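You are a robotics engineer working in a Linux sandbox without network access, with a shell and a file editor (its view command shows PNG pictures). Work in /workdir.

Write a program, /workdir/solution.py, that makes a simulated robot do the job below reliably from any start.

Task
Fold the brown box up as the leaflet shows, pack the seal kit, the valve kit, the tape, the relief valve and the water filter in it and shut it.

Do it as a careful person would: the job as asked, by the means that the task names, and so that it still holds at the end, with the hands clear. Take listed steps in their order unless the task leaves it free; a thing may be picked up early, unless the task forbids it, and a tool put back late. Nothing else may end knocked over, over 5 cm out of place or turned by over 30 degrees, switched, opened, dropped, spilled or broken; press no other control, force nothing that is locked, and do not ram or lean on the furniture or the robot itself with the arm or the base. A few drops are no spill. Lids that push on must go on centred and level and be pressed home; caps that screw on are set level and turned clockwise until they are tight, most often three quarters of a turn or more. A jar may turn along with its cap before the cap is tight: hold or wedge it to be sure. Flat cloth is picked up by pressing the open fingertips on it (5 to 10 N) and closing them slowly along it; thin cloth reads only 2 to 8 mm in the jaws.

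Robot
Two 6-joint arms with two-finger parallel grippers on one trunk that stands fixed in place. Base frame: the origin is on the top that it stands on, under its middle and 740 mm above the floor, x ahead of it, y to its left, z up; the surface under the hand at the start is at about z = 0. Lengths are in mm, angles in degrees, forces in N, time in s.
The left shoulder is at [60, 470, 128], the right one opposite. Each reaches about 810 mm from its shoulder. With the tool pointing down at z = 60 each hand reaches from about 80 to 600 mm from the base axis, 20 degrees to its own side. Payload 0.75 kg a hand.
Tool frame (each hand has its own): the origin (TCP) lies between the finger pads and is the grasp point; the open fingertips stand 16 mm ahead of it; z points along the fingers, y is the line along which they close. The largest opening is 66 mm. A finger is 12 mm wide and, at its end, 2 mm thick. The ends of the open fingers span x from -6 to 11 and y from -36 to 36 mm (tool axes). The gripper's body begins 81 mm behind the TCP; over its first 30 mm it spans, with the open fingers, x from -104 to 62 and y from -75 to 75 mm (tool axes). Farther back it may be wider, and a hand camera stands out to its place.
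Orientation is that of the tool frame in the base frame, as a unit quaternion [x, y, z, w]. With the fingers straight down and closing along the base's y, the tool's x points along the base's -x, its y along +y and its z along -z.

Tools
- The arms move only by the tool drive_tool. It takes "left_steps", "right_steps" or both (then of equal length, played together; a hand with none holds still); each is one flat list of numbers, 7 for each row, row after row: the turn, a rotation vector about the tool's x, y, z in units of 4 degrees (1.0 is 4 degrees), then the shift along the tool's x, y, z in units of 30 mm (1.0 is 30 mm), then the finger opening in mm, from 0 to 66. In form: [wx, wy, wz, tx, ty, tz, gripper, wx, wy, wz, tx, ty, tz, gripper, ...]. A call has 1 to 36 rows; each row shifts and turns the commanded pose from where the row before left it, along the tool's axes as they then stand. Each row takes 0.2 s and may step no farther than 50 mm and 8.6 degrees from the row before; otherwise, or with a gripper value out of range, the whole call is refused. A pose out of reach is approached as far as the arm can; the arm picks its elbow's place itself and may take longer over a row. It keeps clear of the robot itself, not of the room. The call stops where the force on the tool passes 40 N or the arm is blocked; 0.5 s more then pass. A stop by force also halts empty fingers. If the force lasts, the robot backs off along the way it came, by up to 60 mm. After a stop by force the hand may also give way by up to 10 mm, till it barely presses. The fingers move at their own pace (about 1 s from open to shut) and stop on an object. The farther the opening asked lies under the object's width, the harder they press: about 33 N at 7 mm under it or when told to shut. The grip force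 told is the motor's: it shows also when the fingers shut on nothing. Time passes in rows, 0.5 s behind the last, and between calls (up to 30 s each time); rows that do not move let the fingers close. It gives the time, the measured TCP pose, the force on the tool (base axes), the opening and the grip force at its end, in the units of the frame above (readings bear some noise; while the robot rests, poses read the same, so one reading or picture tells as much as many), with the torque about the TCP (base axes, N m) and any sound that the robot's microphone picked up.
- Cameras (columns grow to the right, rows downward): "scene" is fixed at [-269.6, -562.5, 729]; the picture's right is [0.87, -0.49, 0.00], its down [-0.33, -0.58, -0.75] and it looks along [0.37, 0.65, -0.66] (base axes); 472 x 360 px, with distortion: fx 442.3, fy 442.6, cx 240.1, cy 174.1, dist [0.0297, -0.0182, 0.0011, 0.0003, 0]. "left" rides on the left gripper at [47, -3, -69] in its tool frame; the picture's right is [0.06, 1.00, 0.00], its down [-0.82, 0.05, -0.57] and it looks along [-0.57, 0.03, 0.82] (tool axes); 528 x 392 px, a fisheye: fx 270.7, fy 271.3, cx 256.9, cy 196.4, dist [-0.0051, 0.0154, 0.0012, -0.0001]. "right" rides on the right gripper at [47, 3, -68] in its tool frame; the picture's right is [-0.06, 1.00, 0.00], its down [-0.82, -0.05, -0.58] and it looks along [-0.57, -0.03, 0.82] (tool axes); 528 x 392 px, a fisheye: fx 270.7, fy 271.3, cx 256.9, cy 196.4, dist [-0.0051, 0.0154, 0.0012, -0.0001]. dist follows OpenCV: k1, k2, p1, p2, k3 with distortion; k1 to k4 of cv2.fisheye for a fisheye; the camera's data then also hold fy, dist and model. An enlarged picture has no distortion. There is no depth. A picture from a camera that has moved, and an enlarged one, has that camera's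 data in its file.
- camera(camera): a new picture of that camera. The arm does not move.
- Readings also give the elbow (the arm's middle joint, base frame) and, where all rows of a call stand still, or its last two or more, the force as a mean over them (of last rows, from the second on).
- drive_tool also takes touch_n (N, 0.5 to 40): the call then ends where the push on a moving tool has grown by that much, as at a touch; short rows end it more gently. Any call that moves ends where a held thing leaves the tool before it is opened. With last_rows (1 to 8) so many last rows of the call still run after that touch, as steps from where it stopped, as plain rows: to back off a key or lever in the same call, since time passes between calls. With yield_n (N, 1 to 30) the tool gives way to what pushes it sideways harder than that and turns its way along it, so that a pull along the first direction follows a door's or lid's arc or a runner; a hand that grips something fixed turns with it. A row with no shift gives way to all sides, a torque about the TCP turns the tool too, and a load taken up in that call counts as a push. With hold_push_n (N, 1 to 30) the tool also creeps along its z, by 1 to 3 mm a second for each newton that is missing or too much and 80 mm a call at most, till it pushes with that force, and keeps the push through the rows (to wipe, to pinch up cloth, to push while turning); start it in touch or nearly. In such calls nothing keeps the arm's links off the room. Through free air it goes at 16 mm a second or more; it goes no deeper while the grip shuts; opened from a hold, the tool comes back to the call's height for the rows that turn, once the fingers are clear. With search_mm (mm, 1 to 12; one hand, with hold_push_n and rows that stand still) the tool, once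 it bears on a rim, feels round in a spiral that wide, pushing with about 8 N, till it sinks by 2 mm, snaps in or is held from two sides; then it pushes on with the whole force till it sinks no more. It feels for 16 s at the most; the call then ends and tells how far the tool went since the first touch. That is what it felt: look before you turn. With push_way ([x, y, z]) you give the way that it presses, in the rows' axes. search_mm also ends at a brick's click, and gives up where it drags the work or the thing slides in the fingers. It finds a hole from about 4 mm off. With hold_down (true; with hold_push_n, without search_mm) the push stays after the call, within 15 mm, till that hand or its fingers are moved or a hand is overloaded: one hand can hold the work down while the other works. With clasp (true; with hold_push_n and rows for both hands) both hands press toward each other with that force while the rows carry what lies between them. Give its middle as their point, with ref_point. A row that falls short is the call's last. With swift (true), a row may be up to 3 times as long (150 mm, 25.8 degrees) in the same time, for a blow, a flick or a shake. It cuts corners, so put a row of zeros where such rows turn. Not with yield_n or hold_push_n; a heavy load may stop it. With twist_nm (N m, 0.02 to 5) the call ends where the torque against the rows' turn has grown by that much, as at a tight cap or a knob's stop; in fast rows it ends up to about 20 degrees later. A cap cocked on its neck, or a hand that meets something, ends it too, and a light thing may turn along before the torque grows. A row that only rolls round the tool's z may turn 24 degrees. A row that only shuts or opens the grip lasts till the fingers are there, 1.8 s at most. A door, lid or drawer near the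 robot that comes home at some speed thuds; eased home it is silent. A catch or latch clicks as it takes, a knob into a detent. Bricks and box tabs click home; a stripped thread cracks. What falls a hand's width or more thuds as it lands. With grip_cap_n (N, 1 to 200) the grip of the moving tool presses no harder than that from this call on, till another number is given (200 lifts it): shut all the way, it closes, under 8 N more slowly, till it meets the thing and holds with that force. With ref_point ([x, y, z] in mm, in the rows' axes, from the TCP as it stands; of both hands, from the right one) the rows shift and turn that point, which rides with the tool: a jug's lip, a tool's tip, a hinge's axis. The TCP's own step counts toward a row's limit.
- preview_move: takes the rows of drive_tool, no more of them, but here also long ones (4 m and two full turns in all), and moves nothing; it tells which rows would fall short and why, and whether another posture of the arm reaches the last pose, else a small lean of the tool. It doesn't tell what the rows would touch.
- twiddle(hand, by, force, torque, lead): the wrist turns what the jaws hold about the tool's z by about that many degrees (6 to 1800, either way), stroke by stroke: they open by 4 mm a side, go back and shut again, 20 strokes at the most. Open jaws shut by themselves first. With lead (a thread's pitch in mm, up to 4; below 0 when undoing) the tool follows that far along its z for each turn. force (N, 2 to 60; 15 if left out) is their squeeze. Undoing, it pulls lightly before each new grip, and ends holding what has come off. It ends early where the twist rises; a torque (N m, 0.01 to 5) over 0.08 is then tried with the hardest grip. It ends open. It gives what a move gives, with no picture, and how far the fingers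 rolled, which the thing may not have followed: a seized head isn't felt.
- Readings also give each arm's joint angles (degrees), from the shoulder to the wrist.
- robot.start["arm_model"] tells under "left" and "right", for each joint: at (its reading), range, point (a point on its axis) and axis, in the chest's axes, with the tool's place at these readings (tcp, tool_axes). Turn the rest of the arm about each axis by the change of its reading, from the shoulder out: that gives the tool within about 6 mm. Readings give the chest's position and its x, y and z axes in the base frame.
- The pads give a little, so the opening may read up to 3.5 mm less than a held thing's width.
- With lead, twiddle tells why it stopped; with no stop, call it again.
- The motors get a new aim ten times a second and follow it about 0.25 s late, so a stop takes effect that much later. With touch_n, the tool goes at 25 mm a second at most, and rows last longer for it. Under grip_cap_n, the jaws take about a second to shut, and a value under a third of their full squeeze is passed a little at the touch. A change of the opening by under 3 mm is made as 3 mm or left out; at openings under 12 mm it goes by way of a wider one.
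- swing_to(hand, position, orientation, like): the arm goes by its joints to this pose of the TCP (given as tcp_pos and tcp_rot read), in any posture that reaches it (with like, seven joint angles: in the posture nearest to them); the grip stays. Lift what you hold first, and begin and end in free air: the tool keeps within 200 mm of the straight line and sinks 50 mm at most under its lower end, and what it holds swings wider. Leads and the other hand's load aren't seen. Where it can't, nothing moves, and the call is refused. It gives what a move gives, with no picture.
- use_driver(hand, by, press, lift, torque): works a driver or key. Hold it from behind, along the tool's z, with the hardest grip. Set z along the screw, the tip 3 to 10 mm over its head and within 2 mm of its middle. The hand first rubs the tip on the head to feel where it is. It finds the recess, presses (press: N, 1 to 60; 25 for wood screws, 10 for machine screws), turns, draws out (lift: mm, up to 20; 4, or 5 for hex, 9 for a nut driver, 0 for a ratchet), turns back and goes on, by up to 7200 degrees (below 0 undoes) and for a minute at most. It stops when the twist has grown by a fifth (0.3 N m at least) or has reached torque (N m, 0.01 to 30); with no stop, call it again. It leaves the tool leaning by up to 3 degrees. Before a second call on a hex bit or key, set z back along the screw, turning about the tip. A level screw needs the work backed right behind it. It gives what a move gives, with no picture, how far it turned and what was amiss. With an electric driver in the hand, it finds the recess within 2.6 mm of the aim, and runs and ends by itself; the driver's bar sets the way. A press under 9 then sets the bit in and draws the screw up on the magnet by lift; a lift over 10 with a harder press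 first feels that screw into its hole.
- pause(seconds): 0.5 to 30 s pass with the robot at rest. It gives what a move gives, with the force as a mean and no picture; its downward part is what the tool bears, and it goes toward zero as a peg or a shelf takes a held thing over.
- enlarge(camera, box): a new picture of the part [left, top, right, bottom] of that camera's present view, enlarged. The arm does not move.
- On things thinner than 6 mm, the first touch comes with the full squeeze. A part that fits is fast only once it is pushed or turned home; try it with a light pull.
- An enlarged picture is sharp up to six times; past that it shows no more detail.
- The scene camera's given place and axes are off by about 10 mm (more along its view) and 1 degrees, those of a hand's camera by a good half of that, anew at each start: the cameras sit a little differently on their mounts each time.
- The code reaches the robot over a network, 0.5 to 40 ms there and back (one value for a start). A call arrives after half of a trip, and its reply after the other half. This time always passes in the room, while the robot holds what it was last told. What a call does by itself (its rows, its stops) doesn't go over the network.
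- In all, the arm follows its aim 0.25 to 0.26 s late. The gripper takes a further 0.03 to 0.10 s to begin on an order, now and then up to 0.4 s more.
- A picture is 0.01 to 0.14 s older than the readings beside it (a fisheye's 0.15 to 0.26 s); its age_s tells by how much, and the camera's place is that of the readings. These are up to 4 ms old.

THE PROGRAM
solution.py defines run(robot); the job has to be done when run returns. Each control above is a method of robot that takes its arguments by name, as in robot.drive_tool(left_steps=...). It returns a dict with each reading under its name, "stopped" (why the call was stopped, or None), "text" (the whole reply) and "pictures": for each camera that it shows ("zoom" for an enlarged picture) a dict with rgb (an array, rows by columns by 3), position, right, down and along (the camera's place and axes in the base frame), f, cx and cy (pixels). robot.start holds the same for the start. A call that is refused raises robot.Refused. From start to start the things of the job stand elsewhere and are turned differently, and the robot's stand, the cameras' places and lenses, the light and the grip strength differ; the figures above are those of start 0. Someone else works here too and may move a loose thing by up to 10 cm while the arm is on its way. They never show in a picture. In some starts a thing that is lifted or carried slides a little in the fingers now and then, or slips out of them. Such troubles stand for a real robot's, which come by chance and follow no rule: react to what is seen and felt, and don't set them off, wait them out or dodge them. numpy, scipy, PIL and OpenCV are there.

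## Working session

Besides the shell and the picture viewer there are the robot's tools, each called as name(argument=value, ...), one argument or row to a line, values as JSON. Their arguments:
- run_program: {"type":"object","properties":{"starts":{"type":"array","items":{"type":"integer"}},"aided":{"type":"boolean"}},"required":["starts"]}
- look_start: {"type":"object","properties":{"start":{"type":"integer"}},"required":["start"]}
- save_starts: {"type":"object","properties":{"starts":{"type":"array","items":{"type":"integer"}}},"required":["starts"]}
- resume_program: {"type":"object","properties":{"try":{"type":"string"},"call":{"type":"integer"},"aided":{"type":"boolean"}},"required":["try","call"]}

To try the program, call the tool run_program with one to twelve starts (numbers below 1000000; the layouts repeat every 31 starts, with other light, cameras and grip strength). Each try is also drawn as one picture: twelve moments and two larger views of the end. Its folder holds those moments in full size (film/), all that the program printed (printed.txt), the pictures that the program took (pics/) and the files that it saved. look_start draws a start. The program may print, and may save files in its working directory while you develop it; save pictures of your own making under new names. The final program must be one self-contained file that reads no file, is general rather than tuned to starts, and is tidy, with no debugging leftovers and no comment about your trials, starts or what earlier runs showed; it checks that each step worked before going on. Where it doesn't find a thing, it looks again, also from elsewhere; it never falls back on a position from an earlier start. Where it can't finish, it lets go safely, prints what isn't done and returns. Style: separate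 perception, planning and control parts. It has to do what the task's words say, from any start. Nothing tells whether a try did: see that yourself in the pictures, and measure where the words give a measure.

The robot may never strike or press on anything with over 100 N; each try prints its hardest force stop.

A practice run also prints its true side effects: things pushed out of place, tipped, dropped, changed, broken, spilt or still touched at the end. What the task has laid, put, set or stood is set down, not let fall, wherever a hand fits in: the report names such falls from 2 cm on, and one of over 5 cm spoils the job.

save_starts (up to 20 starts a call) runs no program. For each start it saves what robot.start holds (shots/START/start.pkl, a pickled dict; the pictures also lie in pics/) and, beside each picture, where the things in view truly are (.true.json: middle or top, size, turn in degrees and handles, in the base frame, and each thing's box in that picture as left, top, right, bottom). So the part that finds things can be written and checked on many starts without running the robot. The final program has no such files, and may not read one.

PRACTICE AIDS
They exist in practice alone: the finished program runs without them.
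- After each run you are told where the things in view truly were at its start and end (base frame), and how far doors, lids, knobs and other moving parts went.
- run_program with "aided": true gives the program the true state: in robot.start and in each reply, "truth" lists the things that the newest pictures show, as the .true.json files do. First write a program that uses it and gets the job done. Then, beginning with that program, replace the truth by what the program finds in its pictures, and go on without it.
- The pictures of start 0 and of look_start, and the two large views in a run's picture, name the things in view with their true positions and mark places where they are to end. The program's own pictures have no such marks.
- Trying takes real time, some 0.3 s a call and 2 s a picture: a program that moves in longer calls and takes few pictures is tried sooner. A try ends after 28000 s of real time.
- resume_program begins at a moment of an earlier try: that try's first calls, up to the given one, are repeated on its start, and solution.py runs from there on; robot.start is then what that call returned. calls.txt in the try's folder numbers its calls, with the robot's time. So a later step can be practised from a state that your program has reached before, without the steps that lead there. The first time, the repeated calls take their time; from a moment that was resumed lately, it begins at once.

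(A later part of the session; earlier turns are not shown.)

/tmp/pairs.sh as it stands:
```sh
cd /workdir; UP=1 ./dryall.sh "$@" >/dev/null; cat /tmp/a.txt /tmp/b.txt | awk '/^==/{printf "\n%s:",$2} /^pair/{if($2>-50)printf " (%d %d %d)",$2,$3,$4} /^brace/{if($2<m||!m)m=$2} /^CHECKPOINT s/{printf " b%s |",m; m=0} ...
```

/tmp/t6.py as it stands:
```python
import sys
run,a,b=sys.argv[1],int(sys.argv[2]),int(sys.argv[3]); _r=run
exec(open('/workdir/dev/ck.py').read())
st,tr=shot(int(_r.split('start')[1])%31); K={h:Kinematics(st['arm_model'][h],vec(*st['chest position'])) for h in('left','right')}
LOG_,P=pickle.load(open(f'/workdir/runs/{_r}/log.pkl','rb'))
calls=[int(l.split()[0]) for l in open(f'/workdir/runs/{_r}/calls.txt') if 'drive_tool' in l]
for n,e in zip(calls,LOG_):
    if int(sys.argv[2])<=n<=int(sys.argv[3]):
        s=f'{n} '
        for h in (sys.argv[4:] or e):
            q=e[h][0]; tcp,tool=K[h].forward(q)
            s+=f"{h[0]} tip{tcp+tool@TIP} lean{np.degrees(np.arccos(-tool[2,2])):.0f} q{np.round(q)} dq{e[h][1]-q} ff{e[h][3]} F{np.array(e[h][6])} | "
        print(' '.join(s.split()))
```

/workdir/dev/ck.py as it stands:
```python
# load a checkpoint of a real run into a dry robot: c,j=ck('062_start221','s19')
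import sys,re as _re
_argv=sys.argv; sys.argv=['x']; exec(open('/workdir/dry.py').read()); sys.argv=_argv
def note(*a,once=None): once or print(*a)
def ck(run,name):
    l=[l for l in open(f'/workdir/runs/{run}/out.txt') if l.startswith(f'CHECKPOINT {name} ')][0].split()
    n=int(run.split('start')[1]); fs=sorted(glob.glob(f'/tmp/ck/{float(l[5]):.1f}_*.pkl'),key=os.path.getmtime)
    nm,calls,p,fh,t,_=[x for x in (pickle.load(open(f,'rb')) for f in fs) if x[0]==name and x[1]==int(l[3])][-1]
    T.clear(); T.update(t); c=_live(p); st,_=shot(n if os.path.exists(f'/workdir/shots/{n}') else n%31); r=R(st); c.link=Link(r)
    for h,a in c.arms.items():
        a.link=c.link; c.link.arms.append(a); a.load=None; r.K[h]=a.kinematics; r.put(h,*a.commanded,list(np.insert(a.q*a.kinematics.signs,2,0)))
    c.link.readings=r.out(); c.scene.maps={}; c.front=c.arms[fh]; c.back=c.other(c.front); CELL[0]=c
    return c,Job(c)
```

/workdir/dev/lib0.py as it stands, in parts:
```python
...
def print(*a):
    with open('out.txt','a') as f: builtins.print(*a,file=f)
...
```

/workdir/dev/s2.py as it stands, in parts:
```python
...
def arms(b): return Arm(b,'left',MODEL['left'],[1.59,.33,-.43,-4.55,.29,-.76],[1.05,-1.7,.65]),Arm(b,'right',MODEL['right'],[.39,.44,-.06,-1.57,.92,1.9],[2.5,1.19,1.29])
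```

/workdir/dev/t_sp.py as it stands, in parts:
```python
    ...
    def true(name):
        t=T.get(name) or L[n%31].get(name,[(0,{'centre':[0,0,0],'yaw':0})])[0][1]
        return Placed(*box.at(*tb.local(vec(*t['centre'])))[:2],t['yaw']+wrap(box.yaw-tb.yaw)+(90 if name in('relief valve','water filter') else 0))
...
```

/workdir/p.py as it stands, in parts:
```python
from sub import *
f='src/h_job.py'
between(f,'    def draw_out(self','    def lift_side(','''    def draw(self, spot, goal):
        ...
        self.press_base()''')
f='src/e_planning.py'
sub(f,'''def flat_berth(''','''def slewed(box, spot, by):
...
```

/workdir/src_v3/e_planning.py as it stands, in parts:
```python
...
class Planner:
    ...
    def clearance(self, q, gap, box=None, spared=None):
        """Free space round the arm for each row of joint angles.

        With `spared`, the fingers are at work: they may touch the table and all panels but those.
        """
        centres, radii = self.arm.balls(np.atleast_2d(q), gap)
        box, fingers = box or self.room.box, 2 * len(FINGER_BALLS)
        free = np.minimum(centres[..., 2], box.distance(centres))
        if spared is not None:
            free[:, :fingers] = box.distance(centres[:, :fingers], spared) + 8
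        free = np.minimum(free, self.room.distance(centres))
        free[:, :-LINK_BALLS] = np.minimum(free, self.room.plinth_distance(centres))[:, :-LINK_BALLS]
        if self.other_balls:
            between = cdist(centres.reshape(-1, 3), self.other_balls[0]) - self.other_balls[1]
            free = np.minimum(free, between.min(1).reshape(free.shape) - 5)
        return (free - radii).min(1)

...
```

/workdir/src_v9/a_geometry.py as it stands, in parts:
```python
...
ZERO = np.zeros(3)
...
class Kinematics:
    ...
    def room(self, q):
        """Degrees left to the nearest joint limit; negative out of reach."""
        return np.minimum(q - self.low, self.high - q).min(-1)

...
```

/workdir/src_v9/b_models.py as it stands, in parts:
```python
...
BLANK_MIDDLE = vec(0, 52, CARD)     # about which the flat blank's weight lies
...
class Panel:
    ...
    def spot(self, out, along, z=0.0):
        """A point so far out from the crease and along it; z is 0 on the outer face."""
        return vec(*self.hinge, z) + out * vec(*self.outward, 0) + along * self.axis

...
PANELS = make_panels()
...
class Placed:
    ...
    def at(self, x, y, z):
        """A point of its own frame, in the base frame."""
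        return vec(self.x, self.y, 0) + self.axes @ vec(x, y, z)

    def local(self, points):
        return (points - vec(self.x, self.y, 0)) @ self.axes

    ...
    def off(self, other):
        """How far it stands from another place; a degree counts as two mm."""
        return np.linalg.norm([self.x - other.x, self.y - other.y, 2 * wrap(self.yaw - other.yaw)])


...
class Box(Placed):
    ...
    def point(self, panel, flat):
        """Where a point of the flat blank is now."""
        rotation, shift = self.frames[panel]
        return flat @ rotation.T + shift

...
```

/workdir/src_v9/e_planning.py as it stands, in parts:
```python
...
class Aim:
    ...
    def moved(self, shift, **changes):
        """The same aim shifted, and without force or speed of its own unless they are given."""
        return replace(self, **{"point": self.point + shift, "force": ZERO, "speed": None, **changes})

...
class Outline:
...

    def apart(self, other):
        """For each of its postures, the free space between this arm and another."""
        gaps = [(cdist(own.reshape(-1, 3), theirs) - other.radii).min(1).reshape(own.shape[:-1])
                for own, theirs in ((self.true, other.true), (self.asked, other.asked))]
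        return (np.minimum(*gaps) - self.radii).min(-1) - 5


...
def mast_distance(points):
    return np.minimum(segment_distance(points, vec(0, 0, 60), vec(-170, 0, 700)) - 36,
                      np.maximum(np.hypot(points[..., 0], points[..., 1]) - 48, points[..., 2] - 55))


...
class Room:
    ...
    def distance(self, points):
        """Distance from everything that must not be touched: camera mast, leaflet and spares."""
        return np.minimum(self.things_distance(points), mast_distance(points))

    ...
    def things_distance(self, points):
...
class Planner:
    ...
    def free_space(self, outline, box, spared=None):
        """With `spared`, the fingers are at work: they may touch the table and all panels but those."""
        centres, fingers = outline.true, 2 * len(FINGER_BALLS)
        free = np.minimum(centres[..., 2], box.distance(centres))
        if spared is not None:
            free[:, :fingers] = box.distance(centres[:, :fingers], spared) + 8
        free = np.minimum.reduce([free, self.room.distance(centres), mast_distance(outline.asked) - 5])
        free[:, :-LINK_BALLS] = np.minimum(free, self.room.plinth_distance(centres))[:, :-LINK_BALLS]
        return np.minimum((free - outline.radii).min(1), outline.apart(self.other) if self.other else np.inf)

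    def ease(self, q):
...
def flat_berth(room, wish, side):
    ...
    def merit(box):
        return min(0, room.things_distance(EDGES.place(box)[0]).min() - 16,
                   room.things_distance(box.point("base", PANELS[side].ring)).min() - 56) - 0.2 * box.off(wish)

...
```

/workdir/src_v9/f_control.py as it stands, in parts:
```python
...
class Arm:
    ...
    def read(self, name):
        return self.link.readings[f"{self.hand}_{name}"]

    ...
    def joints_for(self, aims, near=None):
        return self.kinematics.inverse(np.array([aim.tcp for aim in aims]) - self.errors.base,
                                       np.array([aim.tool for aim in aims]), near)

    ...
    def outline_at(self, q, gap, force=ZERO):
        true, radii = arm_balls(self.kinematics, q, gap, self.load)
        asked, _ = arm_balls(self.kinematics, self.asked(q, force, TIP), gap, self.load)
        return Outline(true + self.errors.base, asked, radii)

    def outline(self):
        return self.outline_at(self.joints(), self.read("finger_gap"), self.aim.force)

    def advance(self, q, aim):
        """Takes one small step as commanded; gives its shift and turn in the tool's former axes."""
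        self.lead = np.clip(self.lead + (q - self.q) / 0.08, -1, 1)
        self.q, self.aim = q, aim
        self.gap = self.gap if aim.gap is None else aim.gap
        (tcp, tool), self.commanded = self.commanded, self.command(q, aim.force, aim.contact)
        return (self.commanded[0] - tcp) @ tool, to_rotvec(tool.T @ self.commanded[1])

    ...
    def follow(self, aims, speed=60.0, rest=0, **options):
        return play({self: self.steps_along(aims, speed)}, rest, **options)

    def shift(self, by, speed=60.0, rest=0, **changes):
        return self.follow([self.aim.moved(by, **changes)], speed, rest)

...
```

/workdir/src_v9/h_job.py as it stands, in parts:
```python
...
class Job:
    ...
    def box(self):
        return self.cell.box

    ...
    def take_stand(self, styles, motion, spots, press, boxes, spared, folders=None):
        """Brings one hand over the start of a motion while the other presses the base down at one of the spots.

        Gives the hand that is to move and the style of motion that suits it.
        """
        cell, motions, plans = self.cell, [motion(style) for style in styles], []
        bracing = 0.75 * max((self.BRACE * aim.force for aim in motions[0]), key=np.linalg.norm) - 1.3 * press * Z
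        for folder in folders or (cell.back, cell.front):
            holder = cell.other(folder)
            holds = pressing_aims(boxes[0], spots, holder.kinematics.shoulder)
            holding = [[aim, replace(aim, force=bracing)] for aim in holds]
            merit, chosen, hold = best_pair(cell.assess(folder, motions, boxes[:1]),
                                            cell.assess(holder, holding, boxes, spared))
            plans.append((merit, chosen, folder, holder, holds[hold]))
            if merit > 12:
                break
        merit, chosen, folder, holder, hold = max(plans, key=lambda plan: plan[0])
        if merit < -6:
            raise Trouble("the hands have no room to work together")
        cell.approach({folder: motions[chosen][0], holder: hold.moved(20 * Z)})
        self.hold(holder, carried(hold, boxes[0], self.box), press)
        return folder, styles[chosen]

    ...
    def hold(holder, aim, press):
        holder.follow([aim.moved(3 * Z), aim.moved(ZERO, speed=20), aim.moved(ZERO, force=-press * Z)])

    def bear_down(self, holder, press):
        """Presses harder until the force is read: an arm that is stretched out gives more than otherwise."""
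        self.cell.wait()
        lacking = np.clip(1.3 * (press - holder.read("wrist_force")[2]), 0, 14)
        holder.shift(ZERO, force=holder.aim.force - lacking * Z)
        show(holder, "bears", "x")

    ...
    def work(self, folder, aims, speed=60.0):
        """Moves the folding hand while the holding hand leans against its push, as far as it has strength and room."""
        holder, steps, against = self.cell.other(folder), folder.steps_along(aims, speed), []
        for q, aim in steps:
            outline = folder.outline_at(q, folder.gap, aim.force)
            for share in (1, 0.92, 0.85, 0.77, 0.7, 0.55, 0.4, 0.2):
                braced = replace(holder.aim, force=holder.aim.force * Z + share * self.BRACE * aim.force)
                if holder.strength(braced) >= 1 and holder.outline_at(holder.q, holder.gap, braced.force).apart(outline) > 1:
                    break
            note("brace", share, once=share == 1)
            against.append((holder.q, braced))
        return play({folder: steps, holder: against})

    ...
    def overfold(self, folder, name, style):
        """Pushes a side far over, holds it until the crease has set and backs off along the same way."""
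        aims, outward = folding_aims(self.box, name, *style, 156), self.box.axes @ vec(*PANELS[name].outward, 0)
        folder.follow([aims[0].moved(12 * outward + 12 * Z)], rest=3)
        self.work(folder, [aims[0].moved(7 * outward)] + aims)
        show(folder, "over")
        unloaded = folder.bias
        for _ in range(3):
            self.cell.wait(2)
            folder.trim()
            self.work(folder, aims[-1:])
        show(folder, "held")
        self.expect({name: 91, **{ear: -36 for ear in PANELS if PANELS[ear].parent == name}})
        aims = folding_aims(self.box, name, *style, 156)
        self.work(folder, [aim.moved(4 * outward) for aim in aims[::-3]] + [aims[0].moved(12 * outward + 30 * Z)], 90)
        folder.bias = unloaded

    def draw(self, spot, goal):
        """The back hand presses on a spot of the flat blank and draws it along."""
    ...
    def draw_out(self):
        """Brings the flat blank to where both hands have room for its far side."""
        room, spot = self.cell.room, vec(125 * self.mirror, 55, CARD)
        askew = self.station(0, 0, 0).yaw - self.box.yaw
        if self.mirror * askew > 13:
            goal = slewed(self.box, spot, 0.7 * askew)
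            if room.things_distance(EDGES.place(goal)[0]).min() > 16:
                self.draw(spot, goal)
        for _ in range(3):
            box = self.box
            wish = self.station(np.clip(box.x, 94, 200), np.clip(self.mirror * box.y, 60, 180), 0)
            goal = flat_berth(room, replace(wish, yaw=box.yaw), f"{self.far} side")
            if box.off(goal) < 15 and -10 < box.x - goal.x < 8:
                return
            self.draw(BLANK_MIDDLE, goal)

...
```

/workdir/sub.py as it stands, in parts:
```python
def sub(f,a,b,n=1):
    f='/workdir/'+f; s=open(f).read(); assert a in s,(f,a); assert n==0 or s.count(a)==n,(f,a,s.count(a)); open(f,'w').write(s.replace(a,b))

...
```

```bash
cd /workdir && cat > /tmp/p1.py <<'E'
exec(open('sub.py').read())
sub('src/e_planning.py','''    def apart(self, other):''','''    def off_mast(self):
        return (mast_distance(self.asked) - self.radii).min(-1) - 5

    def apart(self, other):''')
sub('src/e_planning.py','''        free = np.minimum.reduce([free, self.room.distance(centres), mast_distance(outline.asked) - 5])
''','''        free = np.minimum(free, self.room.distance(centres))
''')
sub('src/e_planning.py','''        return np.minimum((free - outline.radii).min(1), outline.apart(self.other) if self.other else np.inf)
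''','''        free = np.minimum((free - outline.radii).min(1), outline.off_mast())
        return np.minimum(free, outline.apart(self.other)) if self.other else free
''')
sub('src/f_control.py','''    def advance(self, q, aim):''','''    def relieved(self, aim):
        """The same aim with a slight push away from the mast, if the arm would else be commanded into that."""
        q = self.joints_for([aim], self.q)[0]
        push = max(range(5), key=lambda push: min(4, self.outline_at(q, self.gap, aim.force + push * X).off_mast()) - push / 2)
        return replace(aim, force=aim.force + push * X)

    def advance(self, q, aim):''')
sub('src/h_job.py','''        bracing = 0.75 * max((self.BRACE * aim.force for aim in motions[0]), key=np.linalg.norm) - 1.3 * press * Z
''','''        brace = max((self.BRACE * aim.force for aim in motions[0]), key=np.linalg.norm)
        forces = (ZERO, 0.25 * brace - 1.4 * press * Z, 0.75 * brace - 1.3 * press * Z)
''')
sub('src/h_job.py','''[[aim, replace(aim, force=bracing)] for aim in holds]''','''[[replace(aim, force=force) for force in forces] for aim in holds]''')
sub('src/h_job.py','''        holder.follow([aim.moved(3 * Z), aim.moved(ZERO, speed=20), aim.moved(ZERO, force=-press * Z)])
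''','''        pressing = holder.relieved(aim.moved(ZERO, force=-press * Z))
        holder.follow([aim.moved(3 * Z), aim.moved(ZERO, speed=20), pressing], leeway=25)
''')
sub('src/h_job.py','''        holder.shift(ZERO, force=holder.aim.force - lacking * Z)
''','''        holder.follow([holder.relieved(replace(holder.aim, force=(holder.aim.force[2] - lacking) * Z))], leeway=25)
''')
sub('src/h_job.py','''            against.append((holder.q, braced))''','''            against.append((holder.q, holder.relieved(braced)))''')
E
python3 /tmp/p1.py; for s in 328 331; do echo == $s; grep -n -m14 "" runs/073_start$s/out.txt | cut -c1-220; done; python3 /tmp/t14.py 073; python3 /tmp/t16.py 073; grep -H TROUBLE runs/073_start{328,331,433,420,429,448,454,462}/out.txt | cut -c6-220; grep -h "^bears" runs/073*/out.txt | cut -c1-90
```

```text
== 328
1:calib [170, 142, 146, 138, 161, 128, 54, 83] 0.18
2:ready [-0.9  1.5  0.4] ('leaflet', array([1.7, 1.4, 0.1])) ('board', array([-0.1,  1.1,  0.1]))
3:CHECKPOINT cal call 32 t 70.7 [60 172 -20] 
4:draw 16.9 [ 82.2 225.1  -5.9]
5:meas #37 t75 [-0.4 -0.4  0. ]
6:drawn  #39 l (110.6 143.9 4.2) e(-2.4 3.9 0.4) F(3 -6 8) g66 [79 220 -8] 
7:meas #44 t84 [ 0.3 -0.7 -0.3]
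8:draw 17.3 [ 90.  180.   -7.9]
9:meas #49 t89 [-0.1 -0.8 -0.2]
10:  ! ['stopped in row 3 (left hand): the force on the tool passed its limit at 40 N (the readings are from after the stop); the commanded pose is now the measured one']
11:TROUBLE #51 stopped in row 3 (left hand): the force on the tool passed its limit at 40 N (the readings | play < follow < draw < draw_out [82 213 -8] 
12:meas #59 t97 [-0.2 -0.6 -0.3] rs 0/0
13:draw 17.6 [ 90.  180.   -7.9]
14:meas #66 t102 [-0.3 -0.7 -0.3]
== 331
1:calib [142, 149, 51, 139, 110, 231, 200, 197, 95, 182] 0.19
2:ready [-0.9 -0.8 -0.6] ('leaflet', array([-0.1, -4.4, -0.5])) ('board', array([ -4.4,  -0.4, 179.1]))
3:CHECKPOINT cal call 35 t 79.0 [84 182 -19] 
4:draw 16.9 [106.2 232.8  -5.9]
5:meas #40 t83 [-0.8 -0.3  0.1]
6:drawn  #42 l (111.7 142.9 4.0) e(-1.9 3.0 0.2) F(4 -7 8) g66 [105 230 -6] 
7:meas #47 t93 [-0.4 -0.8  0.2]
8:draw 17.3 [ 80.8 180.   -6.4]
9:meas #52 t97 [-0.4 -0.7  0.2]
10:  ! ['stopped in row 4 (left hand): the force on the tool passed its limit at 40 N (the readings are from after the stop); the commanded pose is now the measured one']
11:TROUBLE #54 stopped in row 4 (left hand): the force on the tool passed its limit at 40 N (the readings | play < follow < draw < draw_out [103 219 -6] 
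12:meas #62 t106 [-0.3 -0.3  0.4] rs -0/0
13:draw 17.6 [ 81.9 186.   -6.2]
14:meas #69 t111 [-0.4 -0.3  0.4]
328 box leaflet [395. 109.]->[407. 109.] #109-129
331 box leaflet [399.  10.]->[405.   9.] #40-132
420 box leaflet [385. 135.]->[387. 135.] #311-574
073 {0: [10, 16], 1: [8, 16], 6: [16, 22]} 
  328: !.Y .Y ..YY | 331: !YY .Y YY | 420: .Y .Y ..YY | 429: .Y .Y .YY | 433: .Y .Y YY | 437: !!!!!   | 439: !!!!!   | 443: !!!!!   | 448: .Y .Y YY | 454: YY .Y YY | 461: !!!!!   | 462: !.Y .Y .YY | 
073_start328/out.txt:TROUBLE #51 stopped in row 3 (left hand): the force on the tool passed its limit at 40 N (the readings | play < follow < draw < draw_out [82 213 -8] 
073_start331/out.txt:TROUBLE #54 stopped in row 4 (left hand): the force on the tool passed its limit at 40 N (the readings | play < follow < draw < draw_out [103 219 -6] 
073_start462/out.txt:TROUBLE #55 a move fell short | play < play < follow < shift < bear_down < lift_side < fold_side [76 173 -4] 
bears  #83 r (-42.4 3.6 8.0) e(1.1 3.6 2.3) F(-3 15 23) g66 [91 175 -8]
bears  #150 r (-0.6 2.4 8.3) e(0.9 2.4 2.7) F(3 16 25) g66 [147 209 -1]
bears  #86 r (-44.6 1.4 5.3) e(-1.1 1.4 -0.4) F(-1 6 23) g66 [84 182 -6]
bears  #153 r (15.5 2.5 5.5) e(2.0 2.5 -0.1) F(0 4 22) g66 [151 209 0]
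bears  #55 r (-28.2 4.5 5.5) e(0.3 4.5 0.7) F(-0 10 24) g66 [64 153 4]
bears  #122 r (16.5 -0.2 6.7) e(3.0 -0.2 1.0) F(2 14 24) g66 [136 211 -2]
bears  #58 r (-46.2 0.9 6.4) e(-2.7 0.9 0.7) F(-3 12 25) g66 [88 160 -9]
bears  #125 r (28.2 1.1 4.6) e(-0.3 1.1 -1.0) F(6 20 24) g66 [160 216 1]
bears  #40 r (0.3 2.3 4.5) e(-1.2 2.3 -0.3) F(-1 8 22) g65 [91 166 -8]
bears  #108 r (13.7 2.0 4.9) e(0.2 2.0 -0.8) F(4 22 24) g66 [156 215 1]
bears  #51 r (-44.1 1.6 5.2) e(-0.6 1.6 0.4) F(3 11 20) g66 [61 164 14]
bears  #119 r (42.7 1.4 6.3) e(-0.8 1.4 0.6) F(2 17 24) g66 [147 206 -2]
bears  #52 r (-29.1 3.5 5.4) e(-0.6 3.5 0.6) F(-1 10 25) g66 [97 177 -9]
bears  #118 r (44.8 0.9 7.3) e(1.3 0.9 1.7) F(-0 0 24) g66 [161 210 -1]
bears  #75 r (-29.1 3.1 8.5) e(-0.6 3.1 2.9) F(-1 5 23) g66 [76 173 -4]
bears  #142 r (30.0 1.8 7.3) e(1.5 1.8 1.6) F(-4 -9 22) g66 [171 216 4]
```

```bash
cd /workdir && python3 /tmp/t6.py 073_start328 37 39 left; python3 /tmp/t6.py 073_start328 50 51 left; python3 /tmp/t6.py 073_start328 66 69 left; python3 /tmp/t6.py 073_start331 53 54 left;python3 /tmp/t6.py 073_start331 69 72 left; grep -h "^drawn" runs/07[13]*/out.txt | cut -c1-100; sed -n 15,34p runs/073_start328/out.txt | cut -c1-150
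```

```text
38 l tip[196.6 179.2 4.6] lean11 q[-64. 2. 132. -1. 35. -2.] dq[ 0.3 0.3 0.6 0. 0.4 -0. ] ff[ 0. 0. -18.] F[ 0.2 -0.4 11.7] |
39 l tip[211.4 269.3 4.2] lean9 q[-53. -9. 145. -0. 34. -5.] dq[ 0.6 -0.3 0.7 0.6 0.1 -0.4] ff[ 1.2 5.9 -18. ] F[ 0.8 -6.4 7.5] |
50 l tip[ 86.1 270.5 4.1] lean10 q[-82. -20. 155. -1. 34. -2.] dq[ 0.3 0.8 0.7 0.4 -0.2 -0.3] ff[ 0. 0. -18.] F[-2.1 3.7 26.9] |
51 l tip[ 88.3 263.8 4.6] lean10 q[-82. -18. 154. -1. 35. -2.] dq[ 1.8 7.3 -6.8 -0.6 -2.7 1.8] ff[ 1.5 -5.8 -18. ] F[ 1.6 -3.9 -0.6] |
67 l tip[ 86.7 264.1 4.5] lean11 q[-82. -19. 154. -1. 33. -3.] dq[0.5 0.8 0.7 0.1 0.1 0.1] ff[ 0. 0. -18.] F[ 0.5 4.4 24.7] |
68 l tip[ 97.1 227.6 4.8] lean11 q[-81. -11. 148. -1. 32. -1.] dq[ 0.7 0.5 -0.8 -0.4 -0.5 0.7] ff[ 1.6 -5.8 -18. ] F[-1.9 5.3 9.3] |
69 l tip[ 97.6 228.6 91.2] lean11 q[-81. -24. 138. -1. 55. -2.] dq[ 0.4 -0.9 -0.7 -0.4 -0.1 0.5] ff[0. 0. 0.] F[-0.9 -0.4 -3.4] |
53 l tip[114.6 284.4 3.4] lean9 q[-75. -21. 156. 3. 35. -2.] dq[-0.3 1.1 0.7 0. -0.3 -0.4] ff[ 0. 0. -18.] F[ 1.4 5.5 29. ] |
54 l tip[111. 273.1 4. ] lean9 q[-78. -18. 154. 4. 35. -6.] dq[-8.3 7.7 -6.8 1.7 -2.4 -9. ] ff[ -2.7 -5.4 -18. ] F[ 1.2 -1.1 0.5] |
70 l tip[110.9 272.1 3.4] lean10 q[-77. -19. 154. 2. 34. -2.] dq[ 0.1 0.7 0.6 -0. 0.2 0.1] ff[ 0. 0. -18.] F[-0.4 2.9 18.2] |
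71 l tip[ 90.7 235.9 4. ] lean11 q[-85. -13. 149. 5. 33. -12.] dq[-0.5 0.1 -0.4 -0.4 -0.3 0.1] ff[ -3.3 -5. -18. ] F[2.8 5.1 9.1] |
72 l tip[ 92.4 240.9 89.9] lean11 q[-85. -26. 140. 4. 56. -10.] dq[ 0. -0.7 -1.1 -0.2 -0. 0.3] ff[0. 0. 0.] F[ 0. 0.8 -3.6] |
drawn  #91 l (15.2 54.8 4.7) e(-0.9 -0.7 0.9) F(-9 1 13) g66 [69 172 -19] 
drawn  #165 l (27.6 56.3 4.4) e(2.0 -2.0 0.6) F(-7 2 11) g66 [69 177 -20] rs=75 rbe=-1 rfe=-1
drawn  #43 l (-20.7 43.7 4.1) e(-2.7 0.6 0.2) F(5 -1 6) g66 [67 182 -19] 
drawn  #35 l (-16.3 53.1 5.1) e(-3.3 -1.5 1.3) F(7 1 11) g65 [54 167 18] 
drawn  #39 l (-10.0 51.3 4.3) e(1.2 -0.7 0.5) F(5 -2 14) g65 [69 161 8] 
drawn  #42 l (18.1 50.7 4.0) e(-0.5 0.6 0.2) F(-6 4 13) g66 [75 146 -1] 
drawn  #39 l (-12.8 51.6 4.5) e(2.2 -0.7 0.7) F(7 1 17) g66 [60 153 3] 
drawn  #40 l (-26.5 47.8 4.6) e(-2.8 0.4 0.8) F(4 -2 7) g66 [68 165 -10] 
drawn  #39 l (110.6 143.9 4.2) e(-2.4 3.9 0.4) F(3 -6 8) g66 [79 220 -8] 
drawn  #68 l (14.0 18.1 4.8) e(0.2 -1.8 0.9) F(-3 5 9) g66 [91 177 -8] 
drawn  #42 l (111.7 142.9 4.0) e(-1.9 3.0 0.2) F(4 -7 8) g66 [105 230 -6] 
drawn  #71 l (-16.5 14.6 4.5) e(-0.0 -4.5 0.7) F(2 5 9) g66 [84 183 -6] 
drawn  #39 l (-8.3 53.7 4.5) e(0.3 -0.2 0.7) F(7 -2 13) g66 [64 154 4] 
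drawn  #43 l (20.8 52.6 4.4) e(3.4 -2.6 0.6) F(-2 -1 7) g66 [88 162 -9] 
drawn  #35 l (-17.1 55.9 4.8) e(2.1 -1.7 1.0) F(8 1 15) g64 [71 169 15] 
drawn  #41 l (16.3 51.0 4.9) e(-0.5 -2.3 1.1) F(-7 4 13) g65 [88 150 1] 
drawn  #37 l (-11.6 58.7 4.0) e(1.0 2.1 0.1) F(7 1 9) g66 [61 165 14] 
drawn  #38 l (30.6 46.9 4.2) e(1.1 -2.4 0.4) F(-6 3 12) g65 [96 178 -9] 
drawn  #39 l (35.3 46.2 4.4) e(0.2 -1.3 0.6) F(-7 5 11) g65 [75 173 -4] 
drawn  #68 l (14.0 18.1 4.8) e(0.2 -1.8 0.9) F(-3 5 9) g66 [91 177 -8] 
meas #73 t110 [ 0.2 -0.3 -0.2]
pair 6.2 7.3 5.6
meas #80 t124 [ 0.  -0.2 -0.3]
bears  #83 r (-42.4 3.6 8.0) e(1.1 3.6 2.3) F(-3 15 23) g66 [91 175 -8]
meas #87 t129 [ 0.1 -1.  -0.3]
down   #88 l (165.9 1.3 0.4) e(-0.9 1.3 0.2) F(-0 1 16) g0 [91 175 -8] 
push   #89 l (158.0 -0.0 0.8) e(-1.7 -0.0 0.4) F(22 -5 -3) g0 [92 174 -8] 
lift   #90 l (153.5 -0.0 22.2) e(-2.6 -0.0 1.1) F(19 -4 1) g0 [92 173 -8] rs=24
meas #95 t138 [-0.5 -0.3 -0.3] rs 5/6
down   #96 l (168.4 2.5 5.6) e(0.7 2.5 0.8) F(-3 3 13) g0 [92 173 -8] rs=6
push   #97 l (157.9 0.5 6.9) e(-1.8 0.5 1.2) F(21 -5 1) g0 [92 173 -8] rs=7
lift   #98 l (141.0 0.5 40.1) e(-3.6 0.5 0.6) F(12 -4 1) g0 [92 173 -8] rs=48
meas #103 t147 [-0.5 -0.4 -0.3] rs 20/20
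pair 3.3 0.6 17.1
pair -67.8 -89.0 16.0
meas #109 t153 [-0.4 -0.6 -0.2]
over   #112 l (76.5 17.2 24.3) e(5.3 2.2 5.4) F(6 6 26) g0 [92 174 -8] rs=144 rbe=-18 rfe=-18
held   #118 l (72.3 15.7 19.0) e(1.1 0.7 0.1) F(8 0 4) g0 [92 173 -8] rs=155 rbe=-62 rfe=-62
meas #123 t174 [-0.5 -0.6 -0.2] rs 91/91
```

```bash
cd /workdir && cat > /tmp/t20.py <<'E'
import sys
A=sys.argv[1:]
exec(open('/workdir/dev/ck.py').read())
run=A[0]
c,j=ck(run,'cal')
LOG_,P=pickle.load(open(f'/workdir/runs/{run}/log.pkl','rb'))
calls=[int(l.split()[0]) for l in open(f'/workdir/runs/{run}/calls.txt') if 'drive_tool' in l]
for n,e in zip(calls,LOG_):
    if int(A[1])<=n<=int(A[2]):
      for h in e:
        arm=c.arms[h]; o=arm.outline_at(e[h][0]+arm.errors.joints,0); d=c.room.things_distance(o.true)-o.radii
        if d.min()<12: print(n,h,d.argmin(),o.true[d.argmin()],o.radii[d.argmin()],round(d.min(),1))
for d,b,T_,seen,n in P:
    if int(A[1])<=n<=int(A[2]) and 'box leaflet' in seen: print(n,T_['box leaflet']['centre'][:2],end=' ')
E
python3 /tmp/t20.py 073_start328 75 135; python3 /tmp/t20.py 073_start331 40 135; sed -n 4,13p src/b_models.py; grep -n "LEAFLET" src/b_models.py
```

```text
96 left 32 [329.6 146.8 104.9] 22.0 7.9
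105 left 32 [347.7 150.9 131.1] 22.0 5.5
110 left 32 [348.2 150.5 130.4] 22.0 4.7
111 left 32 [346.7 158.6 108.5] 22.0 -3.9
78 [395.0, 109.0] 79 [395.0, 109.0] 80 [395.0, 109.0] 85 [395.0, 109.0] 86 [395.0, 109.0] 87 [395.0, 109.0] 93 [395.0, 109.0] 94 [395.0, 109.0] 95 [395.0, 109.0] 101 [395.0, 109.0] 102 [395.0, 109.0] 103 [395.0, 109.0] 107 [395.0, 109.0] 108 [395.0, 109.0] 109 [395.0, 109.0] 129 [407.0, 109.0] 130 [407.0, 109.0] 131 [407.0, 109.0] 108 left 32 [341.1 163.6 126.4] 22.0 5.8
113 left 32 [341.5 163.4 126.5] 22.0 5.5
114 left 32 [337.6 169.3 108.8] 22.0 0.2
40 [399.0, 10.0] 132 [405.0, 9.0] 133 [405.0, 9.0] 134 [405.0, 9.0] BODY_BALLS = np.array(
    [(0, y, -95, 22) for y in (-58, -29, 0, 29, 58)]
    + [(50, 0, -74, 14), (30, 0, -82, 12), (-82, 0, -103, 27), (-62, 0, -115, 24),
       (-35, 0, -110, 18), (-3, 0, -130, 27), (0, 0, -165, 35), (0, 0, -200, 38)], float)
FINGER_BALLS = np.array(
    [(3 - back / 22 + side * spread, 0.75 + 0.255 * min(back, 55), 16 - back, radius)
     for back, spread, radius in ((3, 3, 3), (9, 4, 4), (17, 4.5, 5.5), (28, 6.5, 7), (42, 9, 9),
                                  (56, 13, 11), (70, 14, 11), (86, 8, 12))
     for side in (-1, 1)])
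LINK_BALLS = 12
223:LEAFLET = vec(210, 96, 262)     # half width, half depth and height of the leaflet on its stand
224:LEAFLET_TOP = 52.0              # how far behind the stand's middle its top edge leans
```

```bash
cd /workdir && cat > /tmp/p2.py <<'E'
exec(open('sub.py').read())
sub('src/h_job.py','''            self.draw(BLANK_MIDDLE, goal)''','''            self.draw(box.local(goal.at(*BLANK_MIDDLE)), goal)''')
sub('src/h_job.py','''        folder.follow([aims[0].moved(12 * outward + 12 * Z)], rest=3)
        self.work(folder, [aims[0].moved(7 * outward)] + aims)''','''        folder.follow([aims[0].moved(9 * outward + 14 * Z)], rest=3)
        self.work(folder, [aims[0].moved(5 * outward, speed=40)] + aims)''')
E
python3 /tmp/p2.py; ./mk.sh; time /tmp/pairs.sh 0 3 5 9 17 18 19 21 22 27; sed -i 's/ring)).min() - 56)/ring)).min() - 64)/' src/e_planning.py; ./mk.sh; /tmp/pairs.sh 0 3 5 9 17 18 19 21 22 27; grep -h "^draw " /tmp/a.txt /tmp/b.txt
```

```text
draw 16.7 [ 62. 154.   4.]
draw 17.0 [ 201.5 -136.3 -175.5]bash: /tmp/pairs.sh: Permission denied

real	0m0.001s
user	0m0.001s
sys	0m0.000s
bash: /tmp/pairs.sh: Permission denied
```

```bash
cd /workdir && time bash /tmp/pairs.sh 0 3 5 9 17 18 19 21 22 27;  grep -h "^draw \|^==" /tmp/a.txt /tmp/b.txt | tr '\n' ' '; sed -i 's/ring)).min() - 64)/ring)).min() - 56)/' src/e_planning.py; ./mk.sh; bash /tmp/pairs.sh 0 3 5 9 17 18 19 21 22 27; grep -h "^draw \|^==" /tmp/a.txt /tmp/b.txt | tr '\n' ' '
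```

```text
0: (5 14 4) (11 17 12) b | (13 15 13) (16 17 16) b0.92 |
3: (3 16 7) (9 15 9) b0.7 | (14 16 13) (17 17 17) b0.92 |
5: (3 15 10) (10 17 17) b0.92 | (12 15 12) (15 17 15) b0.92 |
9: (8 15 7) (13 17 11) b0.92 | (13 15 12) (16 17 16) b0.92 |
17: (-2 14 -5) (5 17 3) b0 | (14 15 13) (17 17 17) b0.92 |
18: (8 15 7) (11 10 14) b0.92 | (14 15 13) (17 17 16) b0.92 |
19: (4 15 3) (8 9 7) b0 | (12 15 12) (16 17 15) b0.92 |
21: (3 15 1) (9 12 8) b0.92 | (14 15 13) (17 17 17) b0.92 |
22: (-3 15 14) (4 17 7) b0.2 | (14 15 13) (17 17 16) b0.92 |
27: (2 15 7) (10 15 13) b0.77 | (13 16 12) (16 17 16) b0.92 |
== 0 ready [0. 0. 0.] ('leaflet', array([0., 0., 0.])) ('board', array([0., 0., 0.])) draw 16.7 [ 66. 160.   8.] == 3 ready [0. 0. 0.] ('leaflet', array([0., 0., 0.])) ('board', array([0., 0., 0.])) draw 16.6 [ 58. 175.  15.] == 5 ready [0. 0. 0.] ('leaflet', array([0., 0., 0.])) ('board', array([0., 0., 0.])) == 9 ready [0. 0. 0.] ('leaflet', array([0., 0., 0.])) ('board', array([0., 0., 0.])) draw 16.8 [ 90. 152.   1.] == 17 ready [0. 0. 0.] ('leaflet', array([0., 0., 0.])) ('board', array([0., 0., 0.])) draw 16.7 [ 54. 154.   4.] == 18 ready [0. 0. 0.] ('leaflet', array([0., 0., 0.])) ('board', array([0., 0., 0.])) draw 16.9 [ 83.7 224.5  -6. ] draw 17.2 [ 78. 180.  -6.] == 19 ready [0. 0. 0.] ('leaflet', array([0., 0., 0.])) ('board', array([0., 0., 0.])) draw 16.7 [ 70. 180.   1.] == 21 ready [0. 0. 0.] ('leaflet', array([0., 0., 0.])) ('board', array([0., 0., 0.])) draw 16.9 [106.  232.1  -5.7] draw 17.1 [ 70.  180.   -5.7] == 22 ready [0. 0. 0.] ('leaflet', array([0., 0., 0.])) ('board', array([0., 0., 0.])) draw 16.7 [ 58. 164.  -9.] == 27 ready [0. 0. 0.] ('leaflet', array([0., 0., 0.])) ('board', array([0., 0., 0.])) 
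0: (12 12 13) (9 7 17) b | (13 15 13) (16 17 16) b0.92 |
3: (6 16 3) (11 17 10) b0 | (14 16 13) (17 17 17) b0.92 |
5: (3 15 10) (10 17 17) b0.92 | (12 15 12) (15 17 15) b0.92 |
9: (9 15 7) (13 17 12) b0.92 | (13 15 12) (16 17 16) b0.92 |
17: (2 15 0) (6 15 9) b0 | (14 15 13) (17 17 17) b0.92 |
18: (9 10 12) (6 3 17) b0.92 | (14 15 13) (17 17 16) b0.92 |
19: (7 11 6) (5 3 13) b0.92 | (13 16 12) (16 17 15) b0.92 |
21: (7 13 7) (7 5 14) b0.92 | (14 15 13) (17 17 17) b0.92 |
22: (-1 15 -3) (5 11 3) b0.92 | (14 15 13) (17 17 16) b0.92 |
27: (2 13 11) (7 6 15) b0.85 | (13 16 12) (16 17 16) b0.92 |
== 0 ready [0. 0. 0.] ('leaflet', array([0., 0., 0.])) ('board', array([0., 0., 0.])) == 3 ready [0. 0. 0.] ('leaflet', array([0., 0., 0.])) ('board', array([0., 0., 0.])) draw 16.7 [ 66. 175.  15.] == 5 ready [0. 0. 0.] ('leaflet', array([0., 0., 0.])) ('board', array([0., 0., 0.])) == 9 ready [0. 0. 0.] ('leaflet', array([0., 0., 0.])) ('board', array([0., 0., 0.])) draw 16.8 [ 94. 152.   1.] == 17 ready [0. 0. 0.] ('leaflet', array([0., 0., 0.])) ('board', array([0., 0., 0.])) draw 16.7 [ 62. 154.   4.] == 18 ready [0. 0. 0.] ('leaflet', array([0., 0., 0.])) ('board', array([0., 0., 0.])) draw 16.9 [ 83.7 224.5  -6. ] draw 17.2 [ 86. 180.  -6.] == 19 ready [0. 0. 0.] ('leaflet', array([0., 0., 0.])) ('board', array([0., 0., 0.])) draw 16.7 [ 78. 180.   1.] == 21 ready [0. 0. 0.] ('leaflet', array([0., 0., 0.])) ('board', array([0., 0., 0.])) draw 16.9 [106.  232.1  -5.7] draw 17.2 [ 78.  180.   -5.7] == 22 ready [0. 0. 0.] ('leaflet', array([0., 0., 0.])) ('board', array([0., 0., 0.])) draw 16.7 [ 66. 164.  -9.] == 27 ready [0. 0. 0.] ('leaflet', array([0., 0., 0.])) ('board', array([0., 0., 0.])) draw 16.8 [ 86. 139.   0.] real	0m46.138s
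user	1m24.143s
sys	0m3.592s
```

```bash
cd /workdir && cat > /tmp/p3.py <<'E'
exec(open('sub.py').read())
sub('src/e_planning.py','''                   room.things_distance(box.point("base", PANELS[side].ring)).min() - 56) - 0.2 * box.off(wish)''','''                   room.things_distance(box.point("base", PANELS[side].ring)).min() - 40,
                   room.things_distance(box.point("base", PANELS[side].spot(141, 0, 97))) - 27) - 0.2 * box.off(wish)''')
E
python3 /tmp/p3.py; ./mk.sh; bash /tmp/pairs.sh 0 3 5 9 17 18 19 21 22 27; grep -h "^draw \|^==" /tmp/a.txt /tmp/b.txt | sed 's/ready.*//' | tr '\n' ' '; grep -n "def spot" -A6 src/b_models.py
```

```text
0: (12 12 13) (9 7 17) b | (13 15 13) (16 17 16) b0.92 |
3: (11 10 16) (8 6 17) b0.92 | (14 16 13) (17 17 17) b0.92 |
5: (4 16 3) (14 15 13) b0.7 | (12 15 12) (15 17 15) b0.92 |
9: (9 15 7) (13 17 12) b0.92 | (13 15 12) (16 17 16) b0.92 |
17: (6 10 8) (6 5 17) b0 | (14 15 13) (17 17 17) b0.92 |
18: (9 14 11) (9 7 17) b0.92 | (14 15 13) (17 17 16) b0.92 |
19: (6 13 5) (7 6 10) b0 | (12 15 12) (16 17 15) b0.92 |
21: (7 13 7) (7 5 14) b0.92 | (14 15 13) (17 17 17) b0.92 |
22: (2 13 2) (5 4 9) b0 | (14 15 13) (17 17 16) b0.92 |
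27: (2 13 11) (7 6 15) b0.85 | (13 16 12) (16 17 16) b0.92 |
== 0  == 3  == 5  draw 16.8 [ 94. 171. -11.] == 9  draw 16.8 [ 94. 152.   1.] == 17  == 18  draw 16.9 [ 83.7 224.5  -6. ] draw 17.2 [ 82. 186.  -6.] == 19  draw 16.7 [ 74. 180.   1.] == 21  draw 16.9 [106.  232.1  -5.7] draw 17.2 [ 78.  180.   -5.7] == 22  draw 16.7 [ 74. 164.  -9.] == 27  draw 16.8 [ 86. 139.   0.] 60:    def spot(self, out, along, z=0.0):
61-        """A point so far out from the crease and along it; z is 0 on the outer face."""
62-        return vec(*self.hinge, z) + out * vec(*self.outward, 0) + along * self.axis
63-
64-    def width(self, along):
65-        outs = np.arange(1, 160, 0.5)
66-        return outs[(outline_distance(self.outline, self.spot(outs[:, None], along)) > 0).argmax()] - 0.25
```

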